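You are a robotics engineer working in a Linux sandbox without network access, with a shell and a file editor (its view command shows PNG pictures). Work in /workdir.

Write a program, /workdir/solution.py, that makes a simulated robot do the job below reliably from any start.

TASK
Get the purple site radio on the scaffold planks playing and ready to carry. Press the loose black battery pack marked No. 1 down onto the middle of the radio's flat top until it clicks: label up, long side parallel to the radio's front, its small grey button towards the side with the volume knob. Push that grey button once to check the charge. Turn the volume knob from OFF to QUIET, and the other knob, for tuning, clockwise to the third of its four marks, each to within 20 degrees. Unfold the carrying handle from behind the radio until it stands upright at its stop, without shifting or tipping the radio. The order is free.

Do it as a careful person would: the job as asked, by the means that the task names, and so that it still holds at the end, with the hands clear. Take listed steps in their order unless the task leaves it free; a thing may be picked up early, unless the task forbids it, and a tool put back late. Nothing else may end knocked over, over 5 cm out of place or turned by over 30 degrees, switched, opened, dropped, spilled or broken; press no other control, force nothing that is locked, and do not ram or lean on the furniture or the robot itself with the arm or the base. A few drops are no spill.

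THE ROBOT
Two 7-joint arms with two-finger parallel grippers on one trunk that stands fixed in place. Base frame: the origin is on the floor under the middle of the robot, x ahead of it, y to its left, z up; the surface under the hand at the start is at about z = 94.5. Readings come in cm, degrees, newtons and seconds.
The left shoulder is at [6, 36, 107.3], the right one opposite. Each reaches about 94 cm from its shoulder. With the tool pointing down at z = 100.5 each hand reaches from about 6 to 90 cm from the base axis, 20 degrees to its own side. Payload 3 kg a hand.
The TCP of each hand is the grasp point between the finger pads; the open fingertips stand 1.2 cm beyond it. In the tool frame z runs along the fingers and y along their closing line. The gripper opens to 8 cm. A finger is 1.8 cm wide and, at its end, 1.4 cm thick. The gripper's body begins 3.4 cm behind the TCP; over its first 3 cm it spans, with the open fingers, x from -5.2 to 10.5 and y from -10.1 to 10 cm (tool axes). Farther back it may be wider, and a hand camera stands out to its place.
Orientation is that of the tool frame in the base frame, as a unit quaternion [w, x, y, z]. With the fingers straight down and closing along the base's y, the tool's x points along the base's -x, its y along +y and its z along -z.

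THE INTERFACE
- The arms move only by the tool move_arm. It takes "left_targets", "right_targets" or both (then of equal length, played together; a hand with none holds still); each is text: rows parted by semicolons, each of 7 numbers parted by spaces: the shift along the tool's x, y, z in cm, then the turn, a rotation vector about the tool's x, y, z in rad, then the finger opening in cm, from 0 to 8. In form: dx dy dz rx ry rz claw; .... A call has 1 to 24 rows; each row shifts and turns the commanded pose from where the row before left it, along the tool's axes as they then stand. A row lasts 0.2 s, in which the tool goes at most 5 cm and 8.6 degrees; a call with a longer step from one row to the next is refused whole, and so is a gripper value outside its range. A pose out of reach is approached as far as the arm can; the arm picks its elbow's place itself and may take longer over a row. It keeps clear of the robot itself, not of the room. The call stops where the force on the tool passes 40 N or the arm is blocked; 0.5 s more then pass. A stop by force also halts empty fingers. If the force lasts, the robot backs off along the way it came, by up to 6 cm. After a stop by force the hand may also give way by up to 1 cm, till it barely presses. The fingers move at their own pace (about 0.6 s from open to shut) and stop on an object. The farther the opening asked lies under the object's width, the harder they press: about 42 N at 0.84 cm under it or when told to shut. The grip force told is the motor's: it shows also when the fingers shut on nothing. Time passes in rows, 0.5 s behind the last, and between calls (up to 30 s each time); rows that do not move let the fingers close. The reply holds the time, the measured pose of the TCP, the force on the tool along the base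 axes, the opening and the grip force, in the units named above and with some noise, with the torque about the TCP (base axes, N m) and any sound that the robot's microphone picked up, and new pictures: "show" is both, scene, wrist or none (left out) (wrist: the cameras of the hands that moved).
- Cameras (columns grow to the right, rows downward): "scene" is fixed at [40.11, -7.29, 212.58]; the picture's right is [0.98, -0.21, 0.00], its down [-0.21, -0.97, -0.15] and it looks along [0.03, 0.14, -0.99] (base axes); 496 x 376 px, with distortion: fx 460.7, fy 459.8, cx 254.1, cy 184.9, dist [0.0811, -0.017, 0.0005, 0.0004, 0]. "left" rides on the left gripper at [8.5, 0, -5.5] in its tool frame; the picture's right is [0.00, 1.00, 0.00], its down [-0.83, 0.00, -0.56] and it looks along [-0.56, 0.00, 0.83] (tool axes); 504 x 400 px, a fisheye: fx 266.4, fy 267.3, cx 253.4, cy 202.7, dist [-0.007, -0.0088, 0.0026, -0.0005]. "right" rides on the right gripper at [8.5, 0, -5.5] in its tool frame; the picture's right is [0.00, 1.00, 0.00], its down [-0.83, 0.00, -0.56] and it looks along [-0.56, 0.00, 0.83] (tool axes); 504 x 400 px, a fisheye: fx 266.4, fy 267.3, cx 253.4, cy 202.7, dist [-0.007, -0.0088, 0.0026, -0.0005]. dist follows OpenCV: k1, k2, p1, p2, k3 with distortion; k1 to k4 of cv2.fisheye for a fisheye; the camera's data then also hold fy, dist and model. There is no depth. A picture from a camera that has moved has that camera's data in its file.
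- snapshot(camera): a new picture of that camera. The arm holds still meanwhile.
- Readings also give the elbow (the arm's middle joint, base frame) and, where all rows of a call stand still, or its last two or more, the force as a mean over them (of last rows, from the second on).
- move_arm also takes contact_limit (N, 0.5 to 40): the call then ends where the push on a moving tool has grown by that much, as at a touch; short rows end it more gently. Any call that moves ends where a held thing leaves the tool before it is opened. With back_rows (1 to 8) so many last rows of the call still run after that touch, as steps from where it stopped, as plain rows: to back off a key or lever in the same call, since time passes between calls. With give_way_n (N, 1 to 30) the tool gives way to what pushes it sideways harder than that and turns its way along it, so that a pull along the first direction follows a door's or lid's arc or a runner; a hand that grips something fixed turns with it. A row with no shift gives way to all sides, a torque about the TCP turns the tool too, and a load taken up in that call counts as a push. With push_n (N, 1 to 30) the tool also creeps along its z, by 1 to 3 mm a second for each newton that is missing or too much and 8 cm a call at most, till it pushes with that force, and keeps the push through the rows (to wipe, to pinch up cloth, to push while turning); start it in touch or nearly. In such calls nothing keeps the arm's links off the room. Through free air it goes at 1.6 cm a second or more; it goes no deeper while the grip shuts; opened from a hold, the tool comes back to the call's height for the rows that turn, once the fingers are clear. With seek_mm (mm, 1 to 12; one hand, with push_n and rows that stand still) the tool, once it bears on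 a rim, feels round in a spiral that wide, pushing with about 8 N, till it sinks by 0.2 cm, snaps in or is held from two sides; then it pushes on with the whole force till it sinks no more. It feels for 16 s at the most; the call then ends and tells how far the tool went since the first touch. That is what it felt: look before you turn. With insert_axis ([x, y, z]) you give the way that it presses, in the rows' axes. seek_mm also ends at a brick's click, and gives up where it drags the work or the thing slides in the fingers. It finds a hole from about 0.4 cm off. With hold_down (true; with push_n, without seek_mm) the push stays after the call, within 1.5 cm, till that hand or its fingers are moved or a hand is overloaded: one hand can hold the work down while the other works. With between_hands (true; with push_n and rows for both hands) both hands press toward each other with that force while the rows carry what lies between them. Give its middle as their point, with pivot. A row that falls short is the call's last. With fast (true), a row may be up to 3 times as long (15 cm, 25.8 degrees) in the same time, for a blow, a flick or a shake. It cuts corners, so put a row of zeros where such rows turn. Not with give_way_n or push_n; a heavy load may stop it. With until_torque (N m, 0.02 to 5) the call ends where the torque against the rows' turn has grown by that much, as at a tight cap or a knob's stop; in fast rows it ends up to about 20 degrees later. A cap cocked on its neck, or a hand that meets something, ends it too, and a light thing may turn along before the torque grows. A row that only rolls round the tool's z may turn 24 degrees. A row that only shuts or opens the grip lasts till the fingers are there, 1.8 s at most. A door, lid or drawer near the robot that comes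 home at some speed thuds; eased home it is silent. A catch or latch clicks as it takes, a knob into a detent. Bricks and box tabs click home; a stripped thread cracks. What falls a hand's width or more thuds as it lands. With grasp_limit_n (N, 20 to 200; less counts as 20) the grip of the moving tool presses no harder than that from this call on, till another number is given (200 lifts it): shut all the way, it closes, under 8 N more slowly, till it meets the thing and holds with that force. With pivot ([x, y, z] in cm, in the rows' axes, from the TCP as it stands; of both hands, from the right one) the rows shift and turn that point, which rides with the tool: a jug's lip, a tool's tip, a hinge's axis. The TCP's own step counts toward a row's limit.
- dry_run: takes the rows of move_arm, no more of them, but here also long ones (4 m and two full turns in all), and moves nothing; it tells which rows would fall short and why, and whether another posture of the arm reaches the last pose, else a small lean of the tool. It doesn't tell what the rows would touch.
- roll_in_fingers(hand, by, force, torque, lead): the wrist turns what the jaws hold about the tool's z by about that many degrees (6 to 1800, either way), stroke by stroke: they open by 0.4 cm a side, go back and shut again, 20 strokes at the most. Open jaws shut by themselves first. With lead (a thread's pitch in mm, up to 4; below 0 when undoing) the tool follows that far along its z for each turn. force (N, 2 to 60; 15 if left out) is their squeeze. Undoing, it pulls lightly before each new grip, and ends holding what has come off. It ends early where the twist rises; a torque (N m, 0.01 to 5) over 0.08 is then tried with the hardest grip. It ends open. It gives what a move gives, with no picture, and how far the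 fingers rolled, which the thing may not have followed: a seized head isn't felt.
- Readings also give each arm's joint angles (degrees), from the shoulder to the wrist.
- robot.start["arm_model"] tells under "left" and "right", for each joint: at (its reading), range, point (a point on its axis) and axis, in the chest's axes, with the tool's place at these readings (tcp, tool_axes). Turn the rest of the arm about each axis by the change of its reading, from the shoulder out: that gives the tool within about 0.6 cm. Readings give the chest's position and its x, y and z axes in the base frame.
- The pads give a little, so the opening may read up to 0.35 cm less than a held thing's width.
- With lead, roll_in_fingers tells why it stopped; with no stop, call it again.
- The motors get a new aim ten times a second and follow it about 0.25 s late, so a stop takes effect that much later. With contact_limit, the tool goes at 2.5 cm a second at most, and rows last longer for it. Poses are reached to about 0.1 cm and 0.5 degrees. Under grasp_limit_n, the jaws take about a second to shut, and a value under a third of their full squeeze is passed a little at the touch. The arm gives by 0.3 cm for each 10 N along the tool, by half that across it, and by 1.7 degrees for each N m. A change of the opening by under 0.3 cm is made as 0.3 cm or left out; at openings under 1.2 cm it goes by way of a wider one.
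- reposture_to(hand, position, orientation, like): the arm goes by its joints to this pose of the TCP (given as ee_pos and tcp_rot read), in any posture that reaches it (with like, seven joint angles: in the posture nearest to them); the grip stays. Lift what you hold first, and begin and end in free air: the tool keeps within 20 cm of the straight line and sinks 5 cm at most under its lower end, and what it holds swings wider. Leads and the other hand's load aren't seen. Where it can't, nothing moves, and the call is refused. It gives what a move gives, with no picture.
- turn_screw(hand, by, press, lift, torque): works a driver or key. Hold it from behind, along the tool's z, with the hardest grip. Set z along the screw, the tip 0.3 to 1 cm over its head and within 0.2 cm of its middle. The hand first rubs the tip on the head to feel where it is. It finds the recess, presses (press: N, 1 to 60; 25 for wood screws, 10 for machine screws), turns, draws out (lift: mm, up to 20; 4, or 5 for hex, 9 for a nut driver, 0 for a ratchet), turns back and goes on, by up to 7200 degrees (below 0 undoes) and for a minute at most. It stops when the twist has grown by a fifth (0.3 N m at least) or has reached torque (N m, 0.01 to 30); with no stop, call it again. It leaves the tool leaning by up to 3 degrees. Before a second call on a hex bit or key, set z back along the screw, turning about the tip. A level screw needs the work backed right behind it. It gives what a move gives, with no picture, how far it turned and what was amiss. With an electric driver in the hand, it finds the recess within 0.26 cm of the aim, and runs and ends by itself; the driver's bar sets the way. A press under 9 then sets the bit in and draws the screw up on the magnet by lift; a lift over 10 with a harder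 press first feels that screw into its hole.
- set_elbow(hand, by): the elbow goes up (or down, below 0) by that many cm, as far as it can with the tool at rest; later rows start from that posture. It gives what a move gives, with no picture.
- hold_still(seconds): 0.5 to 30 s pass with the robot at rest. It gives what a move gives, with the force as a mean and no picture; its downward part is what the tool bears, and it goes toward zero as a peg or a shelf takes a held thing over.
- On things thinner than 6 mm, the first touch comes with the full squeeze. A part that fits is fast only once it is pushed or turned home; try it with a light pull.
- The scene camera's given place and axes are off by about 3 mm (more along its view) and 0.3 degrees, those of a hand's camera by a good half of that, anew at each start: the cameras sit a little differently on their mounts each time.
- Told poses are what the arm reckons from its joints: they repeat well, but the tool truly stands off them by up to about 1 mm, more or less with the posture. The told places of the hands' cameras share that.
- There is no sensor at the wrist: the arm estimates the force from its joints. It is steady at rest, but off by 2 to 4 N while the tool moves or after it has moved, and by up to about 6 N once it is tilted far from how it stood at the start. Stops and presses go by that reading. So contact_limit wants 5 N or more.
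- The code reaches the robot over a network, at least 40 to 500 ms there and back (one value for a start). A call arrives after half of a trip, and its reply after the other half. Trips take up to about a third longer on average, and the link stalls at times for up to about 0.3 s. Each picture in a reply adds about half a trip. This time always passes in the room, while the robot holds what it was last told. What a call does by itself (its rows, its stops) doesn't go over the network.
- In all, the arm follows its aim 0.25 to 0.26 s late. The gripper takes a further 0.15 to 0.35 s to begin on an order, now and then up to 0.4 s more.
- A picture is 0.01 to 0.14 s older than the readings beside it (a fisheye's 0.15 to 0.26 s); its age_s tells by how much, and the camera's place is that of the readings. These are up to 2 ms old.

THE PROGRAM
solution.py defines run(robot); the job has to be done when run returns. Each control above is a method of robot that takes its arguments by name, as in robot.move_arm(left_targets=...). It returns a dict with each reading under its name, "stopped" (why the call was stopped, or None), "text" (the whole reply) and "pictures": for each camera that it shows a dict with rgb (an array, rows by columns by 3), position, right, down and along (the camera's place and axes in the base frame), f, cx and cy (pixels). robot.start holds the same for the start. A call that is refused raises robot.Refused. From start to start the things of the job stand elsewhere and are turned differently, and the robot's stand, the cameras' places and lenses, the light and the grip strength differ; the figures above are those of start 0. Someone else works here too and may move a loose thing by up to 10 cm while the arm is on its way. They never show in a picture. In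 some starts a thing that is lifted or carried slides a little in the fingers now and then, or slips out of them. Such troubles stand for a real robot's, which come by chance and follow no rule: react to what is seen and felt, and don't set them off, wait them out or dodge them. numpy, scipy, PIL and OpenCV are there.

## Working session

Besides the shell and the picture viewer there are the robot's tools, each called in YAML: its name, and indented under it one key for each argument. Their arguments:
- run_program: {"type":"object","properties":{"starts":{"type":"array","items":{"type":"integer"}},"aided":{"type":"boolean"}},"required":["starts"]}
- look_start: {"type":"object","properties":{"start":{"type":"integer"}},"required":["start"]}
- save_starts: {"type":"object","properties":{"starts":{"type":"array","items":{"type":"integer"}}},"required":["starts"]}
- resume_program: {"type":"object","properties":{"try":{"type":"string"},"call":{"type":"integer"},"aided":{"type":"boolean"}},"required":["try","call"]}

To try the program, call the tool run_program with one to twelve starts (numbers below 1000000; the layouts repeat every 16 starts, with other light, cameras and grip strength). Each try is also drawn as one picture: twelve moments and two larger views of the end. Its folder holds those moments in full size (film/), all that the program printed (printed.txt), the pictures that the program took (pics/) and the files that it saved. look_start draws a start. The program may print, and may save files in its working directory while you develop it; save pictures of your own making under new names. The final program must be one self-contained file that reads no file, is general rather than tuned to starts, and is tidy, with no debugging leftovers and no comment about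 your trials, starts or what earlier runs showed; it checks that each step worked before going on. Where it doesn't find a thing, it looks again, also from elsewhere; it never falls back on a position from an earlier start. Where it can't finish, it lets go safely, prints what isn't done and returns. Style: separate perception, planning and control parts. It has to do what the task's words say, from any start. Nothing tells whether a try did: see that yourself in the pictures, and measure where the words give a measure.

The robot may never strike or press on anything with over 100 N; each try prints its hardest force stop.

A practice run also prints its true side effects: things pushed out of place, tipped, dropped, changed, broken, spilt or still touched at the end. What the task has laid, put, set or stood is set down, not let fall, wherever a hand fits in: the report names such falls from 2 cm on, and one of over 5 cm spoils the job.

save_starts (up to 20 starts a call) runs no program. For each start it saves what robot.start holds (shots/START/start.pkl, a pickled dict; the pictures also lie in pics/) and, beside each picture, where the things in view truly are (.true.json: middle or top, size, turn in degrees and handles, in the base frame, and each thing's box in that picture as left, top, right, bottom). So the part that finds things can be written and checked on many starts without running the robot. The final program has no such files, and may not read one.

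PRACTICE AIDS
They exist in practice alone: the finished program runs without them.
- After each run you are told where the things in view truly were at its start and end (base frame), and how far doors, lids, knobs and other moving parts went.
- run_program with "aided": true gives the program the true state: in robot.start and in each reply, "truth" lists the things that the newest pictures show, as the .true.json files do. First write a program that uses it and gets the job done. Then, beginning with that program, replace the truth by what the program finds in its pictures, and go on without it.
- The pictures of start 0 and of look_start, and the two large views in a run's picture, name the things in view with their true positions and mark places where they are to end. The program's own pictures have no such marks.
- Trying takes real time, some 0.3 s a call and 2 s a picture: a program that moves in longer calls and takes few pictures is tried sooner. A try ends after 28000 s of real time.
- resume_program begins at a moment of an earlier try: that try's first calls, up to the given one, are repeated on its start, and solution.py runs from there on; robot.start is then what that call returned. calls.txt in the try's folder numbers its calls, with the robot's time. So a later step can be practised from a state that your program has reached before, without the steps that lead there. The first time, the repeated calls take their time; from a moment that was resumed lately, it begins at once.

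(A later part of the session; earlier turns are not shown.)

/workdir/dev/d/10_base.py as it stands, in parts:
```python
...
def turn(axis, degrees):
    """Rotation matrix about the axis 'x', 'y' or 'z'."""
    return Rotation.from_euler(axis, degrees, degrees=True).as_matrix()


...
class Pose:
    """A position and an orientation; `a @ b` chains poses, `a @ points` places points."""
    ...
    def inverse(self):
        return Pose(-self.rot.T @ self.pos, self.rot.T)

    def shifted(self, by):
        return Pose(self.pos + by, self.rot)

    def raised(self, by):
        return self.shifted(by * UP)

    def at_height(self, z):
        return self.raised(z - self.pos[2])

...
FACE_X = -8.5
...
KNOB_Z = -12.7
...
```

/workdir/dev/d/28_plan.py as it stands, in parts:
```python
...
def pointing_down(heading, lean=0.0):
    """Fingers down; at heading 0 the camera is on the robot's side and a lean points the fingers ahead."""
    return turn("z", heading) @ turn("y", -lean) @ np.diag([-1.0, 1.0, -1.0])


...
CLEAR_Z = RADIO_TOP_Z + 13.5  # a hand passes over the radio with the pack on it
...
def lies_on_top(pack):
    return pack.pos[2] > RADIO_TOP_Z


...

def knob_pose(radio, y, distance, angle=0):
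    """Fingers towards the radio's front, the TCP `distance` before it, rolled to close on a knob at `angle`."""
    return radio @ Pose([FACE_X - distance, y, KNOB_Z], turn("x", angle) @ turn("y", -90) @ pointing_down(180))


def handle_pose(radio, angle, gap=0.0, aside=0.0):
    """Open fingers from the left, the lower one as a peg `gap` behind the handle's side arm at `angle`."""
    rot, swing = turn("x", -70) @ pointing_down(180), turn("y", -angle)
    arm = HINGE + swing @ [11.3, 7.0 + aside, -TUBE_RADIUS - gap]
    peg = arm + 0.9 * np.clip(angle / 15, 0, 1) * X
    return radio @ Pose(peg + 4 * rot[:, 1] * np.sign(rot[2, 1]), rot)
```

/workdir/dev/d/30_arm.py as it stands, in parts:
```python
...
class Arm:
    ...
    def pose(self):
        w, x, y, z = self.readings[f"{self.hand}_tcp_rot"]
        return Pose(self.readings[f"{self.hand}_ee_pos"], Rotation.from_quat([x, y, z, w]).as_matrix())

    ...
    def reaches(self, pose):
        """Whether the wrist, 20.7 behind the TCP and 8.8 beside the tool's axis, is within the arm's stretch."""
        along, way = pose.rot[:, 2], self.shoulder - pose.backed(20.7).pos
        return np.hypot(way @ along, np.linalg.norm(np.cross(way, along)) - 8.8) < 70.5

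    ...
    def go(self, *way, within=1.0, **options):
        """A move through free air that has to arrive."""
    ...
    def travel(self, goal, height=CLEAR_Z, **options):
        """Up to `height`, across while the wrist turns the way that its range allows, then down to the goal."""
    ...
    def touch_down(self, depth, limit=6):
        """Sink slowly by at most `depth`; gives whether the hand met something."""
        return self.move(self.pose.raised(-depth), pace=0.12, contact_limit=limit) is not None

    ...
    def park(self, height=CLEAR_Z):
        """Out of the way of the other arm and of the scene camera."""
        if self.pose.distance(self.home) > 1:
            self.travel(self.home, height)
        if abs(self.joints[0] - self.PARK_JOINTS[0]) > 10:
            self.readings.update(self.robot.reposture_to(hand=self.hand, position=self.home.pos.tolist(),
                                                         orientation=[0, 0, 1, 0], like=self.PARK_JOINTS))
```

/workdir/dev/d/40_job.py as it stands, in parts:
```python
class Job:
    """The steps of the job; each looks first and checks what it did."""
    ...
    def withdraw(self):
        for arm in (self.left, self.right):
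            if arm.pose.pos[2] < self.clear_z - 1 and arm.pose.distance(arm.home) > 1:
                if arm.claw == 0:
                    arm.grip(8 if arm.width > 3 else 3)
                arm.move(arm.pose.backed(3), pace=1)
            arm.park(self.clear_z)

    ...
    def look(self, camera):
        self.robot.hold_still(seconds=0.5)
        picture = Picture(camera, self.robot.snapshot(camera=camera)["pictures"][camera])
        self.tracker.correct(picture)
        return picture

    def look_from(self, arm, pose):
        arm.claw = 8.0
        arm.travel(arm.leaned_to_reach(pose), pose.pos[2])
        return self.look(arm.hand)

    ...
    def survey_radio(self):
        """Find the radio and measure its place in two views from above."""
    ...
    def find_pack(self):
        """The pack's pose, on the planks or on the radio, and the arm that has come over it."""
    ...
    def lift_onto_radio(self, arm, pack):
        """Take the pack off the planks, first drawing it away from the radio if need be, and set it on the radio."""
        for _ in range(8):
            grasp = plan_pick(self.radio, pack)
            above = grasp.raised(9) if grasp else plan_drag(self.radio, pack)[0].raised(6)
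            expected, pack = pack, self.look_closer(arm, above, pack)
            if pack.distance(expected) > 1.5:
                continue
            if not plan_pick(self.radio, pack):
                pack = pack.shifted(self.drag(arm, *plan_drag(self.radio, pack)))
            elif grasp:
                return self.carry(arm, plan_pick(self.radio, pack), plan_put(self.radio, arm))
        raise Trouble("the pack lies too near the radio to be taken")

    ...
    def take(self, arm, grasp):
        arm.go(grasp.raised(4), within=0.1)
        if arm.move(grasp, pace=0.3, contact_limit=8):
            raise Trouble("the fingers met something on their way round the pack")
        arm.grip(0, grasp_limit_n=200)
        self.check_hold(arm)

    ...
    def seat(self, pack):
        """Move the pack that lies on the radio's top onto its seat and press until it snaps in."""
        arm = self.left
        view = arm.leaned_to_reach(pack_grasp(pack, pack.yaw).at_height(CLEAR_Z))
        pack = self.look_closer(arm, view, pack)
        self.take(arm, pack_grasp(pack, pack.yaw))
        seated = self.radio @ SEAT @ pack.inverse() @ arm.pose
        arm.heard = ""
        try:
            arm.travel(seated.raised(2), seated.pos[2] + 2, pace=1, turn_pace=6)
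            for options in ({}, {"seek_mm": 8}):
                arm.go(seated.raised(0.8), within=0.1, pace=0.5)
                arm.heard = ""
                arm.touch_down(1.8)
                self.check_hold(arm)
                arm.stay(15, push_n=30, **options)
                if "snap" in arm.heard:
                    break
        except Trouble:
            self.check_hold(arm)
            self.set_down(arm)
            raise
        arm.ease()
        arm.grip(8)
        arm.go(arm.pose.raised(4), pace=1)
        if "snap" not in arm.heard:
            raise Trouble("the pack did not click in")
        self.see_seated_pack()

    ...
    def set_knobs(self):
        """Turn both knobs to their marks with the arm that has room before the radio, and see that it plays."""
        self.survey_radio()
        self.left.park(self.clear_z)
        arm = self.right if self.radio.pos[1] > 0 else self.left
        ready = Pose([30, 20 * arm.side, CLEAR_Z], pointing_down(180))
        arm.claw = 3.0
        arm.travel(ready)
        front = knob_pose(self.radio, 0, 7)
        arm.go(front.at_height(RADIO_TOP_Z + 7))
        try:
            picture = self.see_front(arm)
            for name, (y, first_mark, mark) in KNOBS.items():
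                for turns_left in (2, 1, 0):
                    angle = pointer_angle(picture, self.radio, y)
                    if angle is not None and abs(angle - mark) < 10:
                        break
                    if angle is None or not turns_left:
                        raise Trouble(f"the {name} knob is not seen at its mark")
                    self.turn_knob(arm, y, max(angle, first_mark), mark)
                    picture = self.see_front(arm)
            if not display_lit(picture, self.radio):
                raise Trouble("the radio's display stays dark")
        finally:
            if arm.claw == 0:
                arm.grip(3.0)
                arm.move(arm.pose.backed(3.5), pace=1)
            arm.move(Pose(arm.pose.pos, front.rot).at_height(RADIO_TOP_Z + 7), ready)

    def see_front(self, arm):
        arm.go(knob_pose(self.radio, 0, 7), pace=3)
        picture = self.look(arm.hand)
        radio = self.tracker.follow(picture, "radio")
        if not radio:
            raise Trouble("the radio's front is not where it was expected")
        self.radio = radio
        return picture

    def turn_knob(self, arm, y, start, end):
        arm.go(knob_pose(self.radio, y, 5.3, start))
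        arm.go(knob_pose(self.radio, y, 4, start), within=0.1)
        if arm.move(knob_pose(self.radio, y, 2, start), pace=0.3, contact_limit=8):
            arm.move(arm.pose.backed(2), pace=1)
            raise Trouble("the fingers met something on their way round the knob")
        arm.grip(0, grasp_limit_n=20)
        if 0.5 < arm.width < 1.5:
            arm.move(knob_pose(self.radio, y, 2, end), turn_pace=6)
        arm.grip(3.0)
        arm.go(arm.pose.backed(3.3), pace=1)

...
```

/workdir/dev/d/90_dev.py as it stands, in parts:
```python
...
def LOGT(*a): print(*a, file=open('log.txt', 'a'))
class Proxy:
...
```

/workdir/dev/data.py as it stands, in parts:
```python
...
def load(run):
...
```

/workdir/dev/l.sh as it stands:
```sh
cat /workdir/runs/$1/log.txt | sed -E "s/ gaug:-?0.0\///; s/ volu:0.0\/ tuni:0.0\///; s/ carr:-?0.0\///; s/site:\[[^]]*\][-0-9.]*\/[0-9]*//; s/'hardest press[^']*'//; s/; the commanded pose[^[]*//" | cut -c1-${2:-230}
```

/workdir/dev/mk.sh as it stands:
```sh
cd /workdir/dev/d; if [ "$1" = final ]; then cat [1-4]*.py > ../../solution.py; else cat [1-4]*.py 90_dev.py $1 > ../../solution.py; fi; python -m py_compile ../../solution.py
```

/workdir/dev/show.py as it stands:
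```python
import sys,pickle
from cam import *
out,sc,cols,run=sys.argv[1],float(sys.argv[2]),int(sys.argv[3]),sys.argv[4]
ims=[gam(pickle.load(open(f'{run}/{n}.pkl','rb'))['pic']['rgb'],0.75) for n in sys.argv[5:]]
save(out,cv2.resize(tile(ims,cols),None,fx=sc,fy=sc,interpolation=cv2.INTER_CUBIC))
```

View /tmp/a.png

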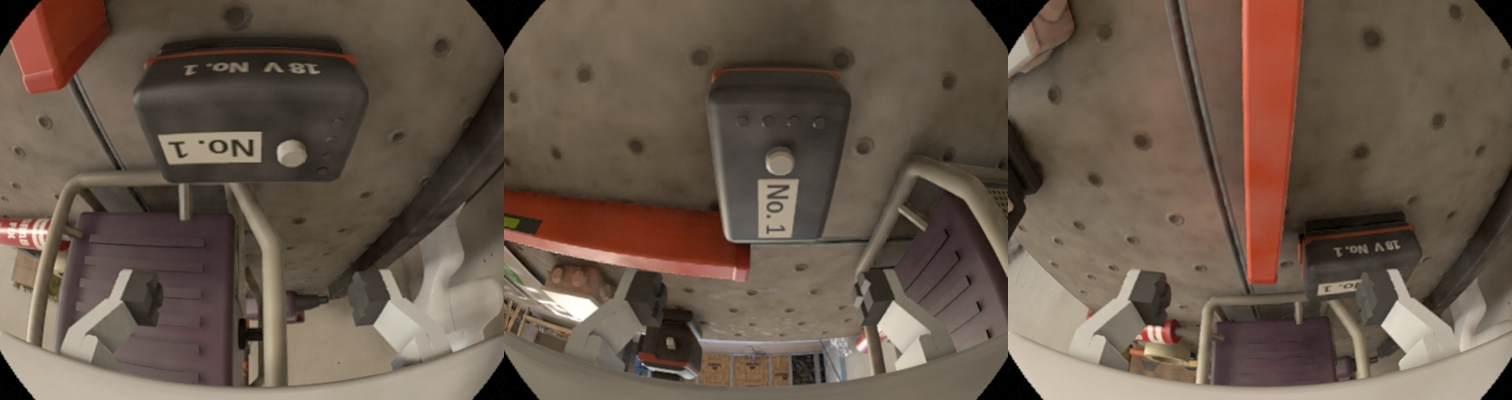

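View /workdir/runs/025_start200/film.png

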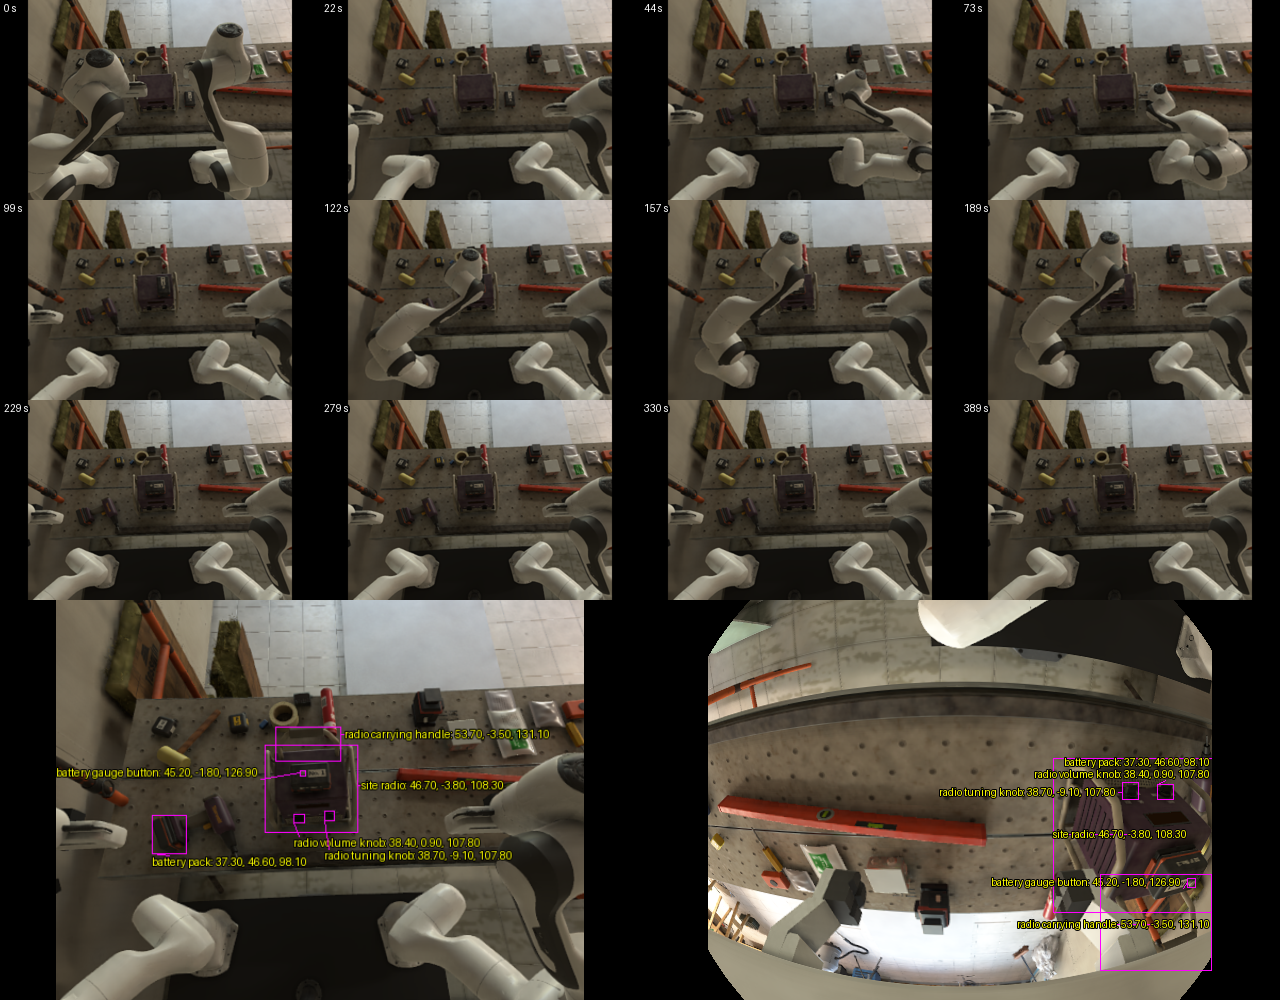

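```bash
cd /workdir; python - <<'E'
import pickle,glob,collections
for run in sorted(glob.glob('runs/025_*'))+sorted(glob.glob('runs/022_*')):
    T={}
    for f in sorted(glob.glob(run+'/*.pkl')):
        for t in pickle.load(open(f,'rb'))['truth'] or []:
            if 'size' in t: T.setdefault(t['name'],t)
    print(run, int(run.split('start')[1])%16)
    for n,t in T.items():
        if 'straight' in n or 'level' in n or n=='site radio': print('   ',n,t['centre'],t['size'],t['yaw'],t['foot_top_z'])
print(T.keys())
E
cd dev; python show.py /tmp/a.png 1.2 3 ../runs/025_start200 00_searchpictures_scene 01_surveyradio_left 20_seefront_left
```

```text
runs/025_start200 8
    site radio [46.9, -3.8, 108.3] [27.2, 22.3, 28.0] -88.0 [94.3, 122.3]
    laser level [85.0, -50.5, 101.1] [11.2, 10.3, 13.3] 0.0 [94.5, 107.8]
runs/025_start201 9
    site radio [52.7, 11.0, 108.3] [27.2, 22.3, 28.0] -90.0 [94.3, 122.3]
    laser level [90.0, -35.5, 101.1] [11.2, 10.3, 13.3] 0.0 [94.5, 107.8]
runs/025_start202 10
    site radio [51.6, 17.1, 108.3] [27.2, 22.3, 28.0] -92.0 [94.3, 122.3]
    steel straightedge [26.8, -50.0, 96.2] [4.0, 200.0, 3.4] 0.0 [94.5, 97.9]
    laser level [85.0, -25.5, 101.1] [11.2, 10.3, 13.3] 0.0 [94.5, 107.8]
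    spirit level [53.0, -50.7, 97.4] [80.0, 2.4, 5.8] -97.0 [94.5, 100.3]
runs/025_start203 11
    site radio [56.6, 12.5, 108.3] [27.2, 22.3, 28.0] -90.0 [94.3, 122.3]
    laser level [85.0, -40.5, 101.1] [11.2, 10.3, 13.3] 0.0 [94.5, 107.8]
runs/025_start204 12
    site radio [53.0, 11.0, 108.3] [27.2, 22.3, 28.0] -90.0 [94.3, 122.3]
    laser level [85.0, -35.5, 101.1] [11.2, 10.3, 13.3] 0.0 [94.5, 107.8]
runs/025_start205 13
    site radio [61.6, 15.5, 108.3] [27.2, 22.3, 28.0] -90.0 [94.3, 122.3]
    laser level [90.0, -25.5, 101.1] [11.2, 10.3, 13.3] 0.0 [94.5, 107.8]
    spirit level [58.0, -50.7, 97.4] [80.0, 2.4, 5.8] -97.0 [94.5, 100.3]
    steel straightedge [31.8, -50.0, 96.2] [4.0, 200.0, 3.4] 0.0 [94.5, 97.9]
runs/025_start206 14
    site radio [56.6, 9.0, 108.3] [27.2, 22.3, 28.0] -90.0 [94.3, 122.3]
    laser level [85.0, -40.5, 101.1] [11.2, 10.3, 13.3] 0.0 [94.5, 107.8]
runs/025_start207 15
    site radio [56.6, 9.0, 108.3] [27.2, 22.3, 28.0] -90.0 [94.3, 122.3]
    laser level [85.0, -40.5, 101.1] [11.2, 10.3, 13.3] 0.0 [94.5, 107.8]
runs/022_start100 4
    site radio [56.6, 1.0, 108.3] [27.2, 22.3, 28.0] -90.0 [94.3, 122.3]
    laser level [90.0, -45.5, 101.1] [11.2, 10.3, 13.3] 0.0 [94.5, 107.8]
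runs/022_start102 6
    site radio [51.2, 7.6, 108.3] [27.2, 22.3, 28.0] -94.0 [94.3, 122.3]
    laser level [90.0, -35.5, 101.1] [11.2, 10.3, 13.3] 0.0 [94.5, 107.8]
    spirit level [58.0, -60.7, 97.4] [80.0, 2.4, 5.8] -97.0 [94.5, 100.3]
runs/022_start103 7
    site radio [56.6, 13.4, 108.3] [27.2, 22.3, 28.0] -90.0 [94.3, 122.3]
    laser level [85.0, -30.5, 101.1] [11.2, 10.3, 13.3] 0.0 [94.5, 107.8]
    spirit level [53.0, -55.7, 97.4] [80.0, 2.4, 5.8] -97.0 [94.5, 100.3]
runs/022_start105 9
    site radio [52.7, 11.0, 108.3] [27.2, 22.3, 28.0] -90.0 [94.3, 122.3]
    laser level [90.0, -35.5, 101.1] [11.2, 10.3, 13.3] 0.0 [94.5, 107.8]
runs/022_start106 10
    site radio [51.6, 17.1, 108.3] [27.2, 22.3, 28.0] -92.0 [94.3, 122.3]
    steel straightedge [26.8, -50.0, 96.2] [4.0, 200.0, 3.4] 0.0 [94.5, 97.9]
    laser level [85.0, -25.5, 101.1] [11.2, 10.3, 13.3] 0.0 [94.5, 107.8]
    spirit level [53.0, -50.7, 97.4] [80.0, 2.4, 5.8] -97.0 [94.5, 100.3]
runs/022_start107 11
    site radio [56.6, 12.5, 108.3] [27.2, 22.3, 28.0] -90.0 [94.3, 122.3]
    laser level [85.0, -40.5, 101.1] [11.2, 10.3, 13.3] 0.0 [94.5, 107.8]
runs/022_start108 12
    site radio [53.0, 11.0, 108.3] [27.2, 22.3, 28.0] -90.0 [94.3, 122.3]
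    laser level [85.0, -35.5, 101.1] [11.2, 10.3, 13.3] 0.0 [94.5, 107.8]
runs/022_start110 14
    site radio [56.6, 9.0, 108.3] [27.2, 22.3, 28.0] -90.0 [94.3, 122.3]
    laser level [85.0, -40.5, 101.1] [11.2, 10.3, 13.3] 0.0 [94.5, 107.8]
runs/022_start96 0
    site radio [54.3, 11.0, 108.3] [27.2, 22.3, 28.0] -90.0 [94.3, 122.3]
    laser level [90.0, -35.5, 101.1] [11.2, 10.3, 13.3] 0.0 [94.5, 107.8]
runs/022_start97 1
    site radio [52.5, 16.0, 108.3] [27.2, 22.3, 28.0] -90.0 [94.3, 122.3]
    laser level [85.0, -30.5, 101.1] [11.2, 10.3, 13.3] 0.0 [94.5, 107.8]
runs/022_start98 2
    site radio [52.5, 16.0, 108.3] [27.2, 22.3, 28.0] -90.0 [94.3, 122.3]
    laser level [85.0, -30.5, 101.1] [11.2, 10.3, 13.3] 0.0 [94.5, 107.8]
runs/022_start99 3
    site radio [55.4, 18.9, 108.3] [27.2, 22.3, 28.0] -87.0 [94.3, 122.3]
    laser level [85.0, -30.5, 101.1] [11.2, 10.3, 13.3] 0.0 [94.5, 107.8]
dict_keys(['site radio', 'battery pack', 'laser level', 'adhesive cartridge', 'junction box', 'masking tape roll', 'screw gun'])
```

View /tmp/a.png

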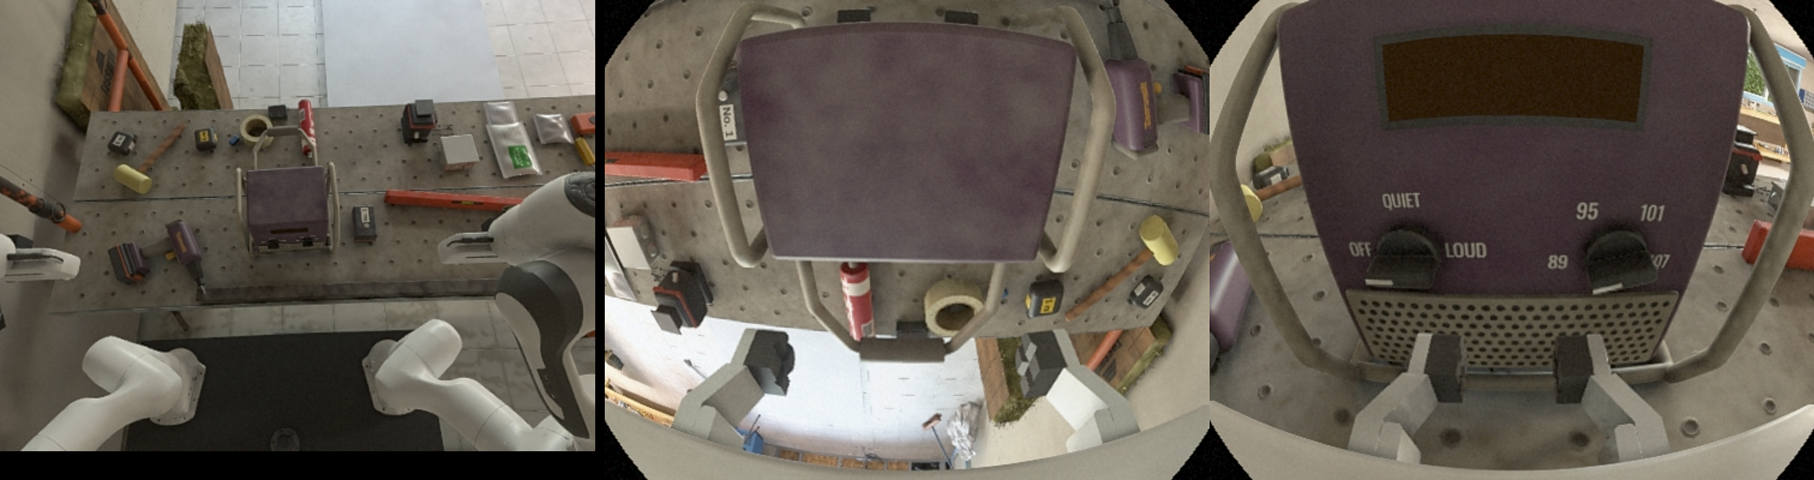

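```bash
cd /workdir; sh dev/l.sh 025_start203 200 | sed -n '/^#62 /,/^#105 /p'; sh dev/l.sh 025_start201 200 | grep -A16 "pointer_angle" | head -36
```

```text
#62 l 1  > 99.4 [55.48, 12.56, 127.06] F [-2.1, 0.0, 2.5] w 7.33 q [37, -2, -12, 92, 0, 89, -64]  
#63 l 3  > 100.6 [55.47, 12.56, 127.06] F [-2.0, -0.2, 2.4] w 7.33 q [37, -2, -12, 92, 0, 89, -64]  
#64 l 1  > 102.0 [55.49, 12.56, 127.07] F [-1.3, 0.2, -2.3] w 8.0 q [37, -2, -12, 92, 0, 89, -64]  
#65 l 4  > 103.3 [55.46, 12.55, 129.56] F [-0.2, 1.4, -0.2] w 8.0 q [37, -1, -11, 87, 0, 93, -64]  
#66 l 15  > 107.0 [24.11, 42.04, 140.14] F [-2.2, -0.1, -0.1] w 8.0 q [12, -51, -10, 108, -9, 122, 1]  
#67 l 1 reposture_to > 108.5 [24.0, 42.06, 139.99] F [-1.0, 2.2, -0.1] w 8.0 q [39, -56, -16, 107, -17, 127, 20]  
#69 snap 10 scene search_pictures 
    spot_radio <[ 57.4  12.4 120.7] 0.0>
#70 l 13  > 113.1 [58.6, 12.24, 134.3] F [-1.5, 1.0, -1.6] w 8.0 q [42, 12, -22, 64, 5, 106, 22]  
#72 snap 11 left survey_radio  batt:[55.4, 12.5, 123.6]-85.0/0
    spot_radio <[ 57.82  12.02 120.7 ] 3.0>
    locate <[ 57.79  12.42 120.75] 0.0>
#73 l 13  > 117.6 [57.89, 12.03, 134.21] F [-2.6, 1.6, -1.3] w 8.0 q [36, 10, -14, 66, 2, 105, -64]  
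#75 snap 12 left survey_radio  batt:[55.4, 12.5, 123.6]-85.0/0
    spot_radio <[ 58.22  12.42 120.7 ] 0.0>
    locate <[ 57.75  12.44 120.73] -0.1>
#76 l 13  > 122.1 [23.87, 41.9, 140.08] F [0.7, 0.4, 0.5] w 8.0 q [18, -53, -11, 108, -11, 123, 5]  
#77 l 1 reposture_to > 123.4 [23.98, 41.96, 139.96] F [-0.6, 1.4, 0.2] w 8.0 q [39, -56, -16, 107, -17, 127, 20]  
#79 snap 13 scene search_pictures 
    spot_pack 0.71 <[ 59.15  13.35 100.3 ] -88.0>
    spot_pack 0.85 <[ 55.25  12.44 126.53] -86.0>
#80 l 12  > 128.0 [55.23, 12.4, 134.35] F [-1.0, 0.6, -2.2] w 8.0 q [43, 4, -19, 73, 2, 103, 25]  
#82 snap 14 left see_pack  batt:[55.4, 12.5, 123.6]-85.0/0
    spot_pack 0.71 <[ 55.4   12.43 126.53] -88.0>
    locate <[ 55.31  12.46 126.55] -84.8>
    follow <[ 57.8   12.44 120.72] 0.1>
#83 l 13  > 132.4 [55.28, 12.42, 134.28] F [-0.7, 0.5, -2.5] w 8.0 q [40, 4, -15, 73, 1, 103, -60]  
#84 l 1  > 133.1 [55.31, 12.48, 134.17] F [-0.9, -0.5, -2.9] w 8.0 q [40, 4, -15, 74, 1, 103, -60]  
#85 l 3  > 134.3 [55.33, 12.53, 134.17] F [-0.2, -2.1, -2.0] w 8.0 q [39, 4, -15, 74, 1, 103, -60]  
#87 snap 15 left see_pack  batt:[55.4, 12.5, 123.6]-85.0/0
    spot_pack 0.80 <[ 55.41  12.48 126.55] -84.0>
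    locate <[ 55.4   12.54 126.57] -84.9>
    follow <[ 57.84  12.43 120.7 ] 0.0>
#88 l 2  > 136.5 [55.38, 12.52, 128.96] F [0.4, 2.8, -0.4] w 8.0 q [40, 0, -14, 87, 0, 94, -59]  
#89 l 14 {'contact_limit': 8} > 139.8 [55.42, 12.56, 124.83] F [-0.8, 1.4, 1.0] w 8.0 q [39, -2, -14, 95, 0, 87, -59]  
#90 l 1 {'grasp_limit_n': 200} > 141.5 [55.45, 12.54, 124.84] F [-1.3, 1.8, -0.2] w 7.2 q [39, -2, -14, 94, 0, 88, -60]  
#91 l 4  > 142.8 [55.43, 12.4, 126.76] F [0.6, 0.9, -7.4] w 7.2 q [39, -1, -13, 91, -1, 91, -64]  ['heard: pop']
#92 l 3  > 144.0 [55.47, 12.43, 125.56] F [-0.2, 1.3, -6.7] w 7.2 q [39, -1, -13, 93, -1, 89, -65]  
#93 l 15 {'contact_limit': 6} > 146.3 [55.44, 12.44, 125.07] F [-1.5, 0.2, -5.3] w 7.2 q [39, -2, -13, 94, 0, 88, -65] stopped in row 8 (left hand): CONTACT much as was as 
#94 l 15 {'push_n': 30} > 149.8 [55.35, 12.51, 124.86] F [-4.5, 1.5, 24.3] w 7.2 q [39, -2, -13, 95, 0, 87, -65]  ['heard: snap']
#95 l 3  > 151.0 [55.35, 12.51, 124.86] F [-4.6, 1.5, 24.5] w 7.2 q [39, -2, -13, 95, 0, 87, -65]  
#96 l 4  > 152.3 [55.45, 12.51, 124.87] F [-2.2, 3.1, 5.7] w 7.2 q [39, -2, -13, 95, 0, 87, -65]  
#97 l 3  > 153.5 [55.45, 12.51, 124.87] F [-2.3, 3.1, 5.8] w 7.2 q [39, -2, -13, 95, 0, 87, -65]  
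#98 l 1  > 154.2 [55.44, 12.51, 124.87] F [-2.2, 1.4, 4.2] w 7.2 q [39, -2, -13, 95, 0, 87, -65]  
#99 l 3  > 155.4 [55.43, 12.51, 124.87] F [-1.7, 1.2, 3.9] w 7.2 q [39, -2, -13, 95, 0, 87, -65]  
#100 l 1  > 156.8 [55.45, 12.51, 124.89] F [-1.4, -0.2, -0.1] w 8.0 q [39, -2, -13, 95, 0, 87, -65]  
#101 l 4  > 158.1 [55.42, 12.39, 128.34] F [1.6, 1.3, -1.2] w 8.0 q [38, 0, -13, 87, 0, 93, -65]  
#102 l 4  > 159.5 [55.47, 12.43, 133.83] F [-1.1, 0.5, -1.8] w 8.0 q [37, 4, -13, 74, 1, 103, -65]  
#104 snap 16 left see_pack  batt:[55.5, 12.5, 123.6]-91.0/0
    spot_pack 0.81 <[ 55.52  12.42 126.5 ] -90.0>
    locate <[ 55.52  12.53 126.53] -90.6>
    follow <[ 57.9   12.43 120.67] -0.1>
#105 l 14  > 164.2 [23.96, 42.03, 139.89] F [-0.9, 0.7, -2.7] w 8.0 q [13, -52, -10, 109, -9, 122, 2]  
    pointer_angle -91.34
#131 r 12  > 226.8 [39.98, 16.02, 108.0] F [1.8, 1.3, -1.7] w 3.03 q [115, 18, -44, 122, -94, 69, -132]  
#132 r 1  > 227.6 [41.28, 15.93, 107.93] F [0.7, 0.8, -1.2] w 3.03 q [114, 19, -45, 122, -95, 68, -131]  
#133 r 7 {'contact_limit': 8} > 229.6 [43.34, 16.05, 107.87] F [-0.2, 0.8, -0.9] w 3.03 q [113, 21, -47, 120, -96, 64, -132]  
#134 r 1 {'grasp_limit_n': 20} > 232.0 [43.35, 16.03, 107.93] F [1.1, 1.1, 0.6] w 0.9 q [113, 21, -47, 120, -96, 64, -131]  
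#135 r 16  > 235.8 [43.3, 16.0, 107.92] F [2.0, -0.9, 2.0] w 0.9 q [112, 20, -46, 120, -96, 65, -41]  ['heard: click']
#136 r 1  > 236.9 [43.36, 16.0, 107.9] F [0.8, 1.2, -0.3] w 3.0 q [112, 20, -46, 120, -96, 64, -42]  
#137 r 4  > 238.3 [40.08, 16.04, 107.93] F [0.4, 0.7, -2.0] w 3.0 q [115, 18, -44, 122, -94, 68, -42]  
#138 r 2  > 239.4 [38.29, 11.03, 107.85] F [1.4, 0.4, -1.2] w 3.0 q [118, 8, -44, 133, -99, 75, -40]  
#140 snap 22 right see_front  volu:90.1/ tuni:0.0/ batt:[51.4, 11.0, 123.6]-90.0/0
    follow <[ 53.76  10.98 120.63] -0.2>
    pointer_angle 0.62
    pointer_angle -105.06
#141 r 14  > 244.2 [39.93, 6.0, 107.99] F [1.6, 1.8, -0.8] w 3.0 q [111, -1, -41, 140, -105, 78, -143]  
#142 r 1  > 245.0 [41.21, 6.07, 107.86] F [-0.7, 1.5, -1.5] w 3.0 q [110, 0, -42, 140, -107, 76, -143]  
#143 r 7 {'contact_limit': 8} > 247.0 [43.33, 6.01, 107.95] F [1.4, 1.4, -1.3] w 3.0 q [108, 2, -42, 138, -108, 74, -143]  
#144 r 1 {'grasp_limit_n': 20} > 249.4 [43.32, 6.0, 107.94] F [3.3, 1.0, -1.2] w 0.9 q [108, 2, -42, 138, -108, 74, -142]  
#145 r 24  > 254.8 [43.4, 6.01, 107.99] F [3.1, 0.4, -1.5] w 0.9 q [100, 1, -34, 138, -109, 73, -3]  
#146 r 1  > 256.0 [43.29, 6.04, 108.0] F [1.1, 0.6, -1.0] w 3.0 q [100, 2, -34, 138, -108, 74, -3]  
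#147 r 4  > 257.4 [40.02, 5.99, 108.01] F [1.0, 0.6, -0.8] w 3.0 q [101, -1, -31, 140, -105, 78, -4]  
#148 r 5  > 259.0 [38.23, 11.08, 107.93] F [1.1, 0.0, -1.4] w 3.0 q [102, 6, -28, 133, -100, 77, -40]  
#150 snap 23 right see_front  volu:90.1/ tuni:140.0/ batt:[51.4, 11.0, 123.6]-90.0/0
    follow <[ 53.76  10.98 120.64] -0.1>
    pointer_angle 34.89
    display_lit True
#151 r 17  > 264.2 [30.04, -20.13, 134.06] F [0.1, 0.1, -0.6] w 3.0 q [106, -58, -29, 113, -28, 118, -106]  
#152 r 13  > 267.5 [26.98, -31.06, 137.1] F [0.6, 1.0, 0.9] w 3.0 q [67, -56, -18, 113, -17, 121, -42]  
#153 r 13  > 270.7 [23.94, -42.01, 139.98] F [0.3, 1.7, 1.5] w 3.0 q [29, -54, -14, 108, -14, 125, 13]  
#154 r 1 reposture_to > 271.8 [24.02, -42.03, 139.97] F [-0.2, 0.7, 0.4] w 3.0 q [39, -56, -16, 107, -17, 127, 20]  
#156 snap 24 scene search_pictures  volu:90.1/ tuni:140.0/ batt:[51.4, 11.0, 123.6]-90.0/0
    spot_radio <[ 54.6  11.2 120.7] 0.0>
#157 l 12  > 276.3 [55.76, 11.14, 134.22] F [1.3, -0.6, 0.3] w 7.95 q [44, 6, -19, 71, 2, 103, 25]  
#159 snap 25 left survey_radio  volu:90.1/ tuni:140.0/ batt:[51.4, 11.0, 123.6]-90.0/0
    spot_radio <[ 53.82  10.76 120.7 ] 3.0>
    locate <[ 53.78  11.02 120.69] -0.1>
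#160 l 13  > 280.9 [53.8, 10.74, 134.28] F [-1.1, 0.0, 0.8] w 7.95 q [41, 2, -14, 75, 1, 103, -60]  
```

```bash
cd /workdir/dev/d; cat > ../ed.py <<'E'
def sub(f, a, b):
    s=open(f).read(); assert s.count(a)==1,(f,a,s.count(a)); open(f,'w').write(s.replace(a,b))
def block(f, a, b, new):
    s=open(f).read(); i=s.index(a); j=s.index(b,i) if b else len(s); open(f,'w').write(s[:i]+new+s[j:])
E
python - <<'E'
exec(open('../ed.py').read())
block('28_plan.py','def knob_pose','def handle_pose','''def front_view(radio):
    return radio @ Pose([FACE_X - 7, 0, KNOB_Z], turn("y", -90) @ pointing_down(180))


def knob_pose(radio, y, distance, angle):
    """The TCP `distance` before the radio's front, rolled to close on a knob at `angle`; the wrist a little higher."""
    return radio @ Pose([FACE_X - distance, y, KNOB_Z], turn("y", 10) @ turn("x", angle) @ turn("y", -90) @ pointing_down(180))


''')
sub('40_job.py','front = knob_pose(self.radio, 0, 7)','front = front_view(self.radio)')
sub('40_job.py','arm.go(knob_pose(self.radio, 0, 7), pace=3)','arm.go(front_view(self.radio), pace=3)')
sub('40_job.py','0.5 < arm.width < 1.5','0.5 < arm.width < 1.8')
sub('40_job.py','above = grasp.raised(9) if grasp else','above = grasp.raised(13).shifted(-4 * grasp.rot[:, 0]) if grasp else')
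sub('40_job.py','''                arm.go(seated.raised(0.8), within=0.1, pace=0.5)
                arm.heard = ""
                arm.touch_down(1.8)
''','''                arm.go(seated.raised(2), within=0.1, pace=0.5)
                arm.heard = ""
                arm.touch_down(2.8)
''')
sub('40_job.py','''        arm.heard = ""
        try:
            arm.travel(seated''','''        try:
            arm.travel(seated''')
E
cat > ../x_drop.py <<'E'

def _truth(job, name='battery pack'):
    return job.robot.T.get(name)
def drop_carry(self, arm, grasp, put):
    self.take(arm, grasp)
    height = next((z for z in put.pos[2] + np.arange(6, 3.5, -0.5) if arm.reaches(put.at_height(z))), put.pos[2] + 3.5)
    arm.go(arm.pose.raised(3), pace=1)
    arm.go(arm.pose.at_height(height), pace=3)
    a, b = arm.pose, put.at_height(height)
    yrel = RNG.uniform(-20, -9)
    ya, yb = [(self.radio.inverse() @ p.pos)[1] for p in (a, b)]
    f = np.clip((yrel - ya) / (yb - ya), 0, 1)
    n = int(np.linalg.norm(b.pos - a.pos) / 3) + 1
    step = a.rot.T @ (b.pos - a.pos) / n
    k = max(0, int(round(f * n)) - 1)
    rows = [[*step, 0, 0, 0, 8 if i >= k else 0] for i in range(n)]
    rep = self.robot.move_arm(**{arm.hand + '_targets': '; '.join(' '.join(f'{v:.3f}' for v in r) for r in rows)})
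    arm.readings.update(rep); arm.claw = 8
    LOGT('DROP', round(yrel, 1), k, n, round(ya, 1))
    arm.go(arm.pose.raised(4), pace=2)
    self.dropped = (self.radio @ [(self.radio.inverse() @ a.pos)[0], -18, 0])
Job.carry = drop_carry
def run(robot):
    global RNG
    RNG = np.random.default_rng(int(robot.start['pictures']['scene']['rgb'].sum()) % 100000)
    job = Job(Proxy(robot))
    job.withdraw()
    for i in range(4):
        job.survey_radio()
        pack, arm = job.find_pack()
        if lies_on_top(pack): break
        try: job.lift_onto_radio(arm, pack)
        except Trouble:
            job.withdraw(); job.dropped = pack.pos
        job.withdraw()
        job.look('scene')
        job.look_from(job.right, Pose([*job.dropped[:2], CLEAR_Z], pointing_down(90)))
        t = _truth(job)
        if not t:
            job.look_from(job.right, Pose([job.dropped[0], job.dropped[1] - 10, CLEAR_Z], pointing_down(0)))
            t = _truth(job)
        if not t: print('LOST'); break
        c = np.array(t['centre'])
        print('LANDED', (job.radio.inverse() @ c).round(1), t['yaw'], t['tilt'], t['foot_top_z'], flush=True)
        if t['tilt'] > 3 or c[2] > 110:
            arm = job.right if c[2] < 110 else job.left
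            if arm is job.left: job.right.park()
            for h in (-90 * arm.side, 0):
                for ahead in (0, 4):
                    job.look_from(arm, Pose(c + ahead * turn('z', h) @ X, pointing_down(h)).at_height(CLEAR_Z + 1))
            break
E
cd /workdir; sh dev/mk.sh ../x_drop.py
```

```text
(no output)
```

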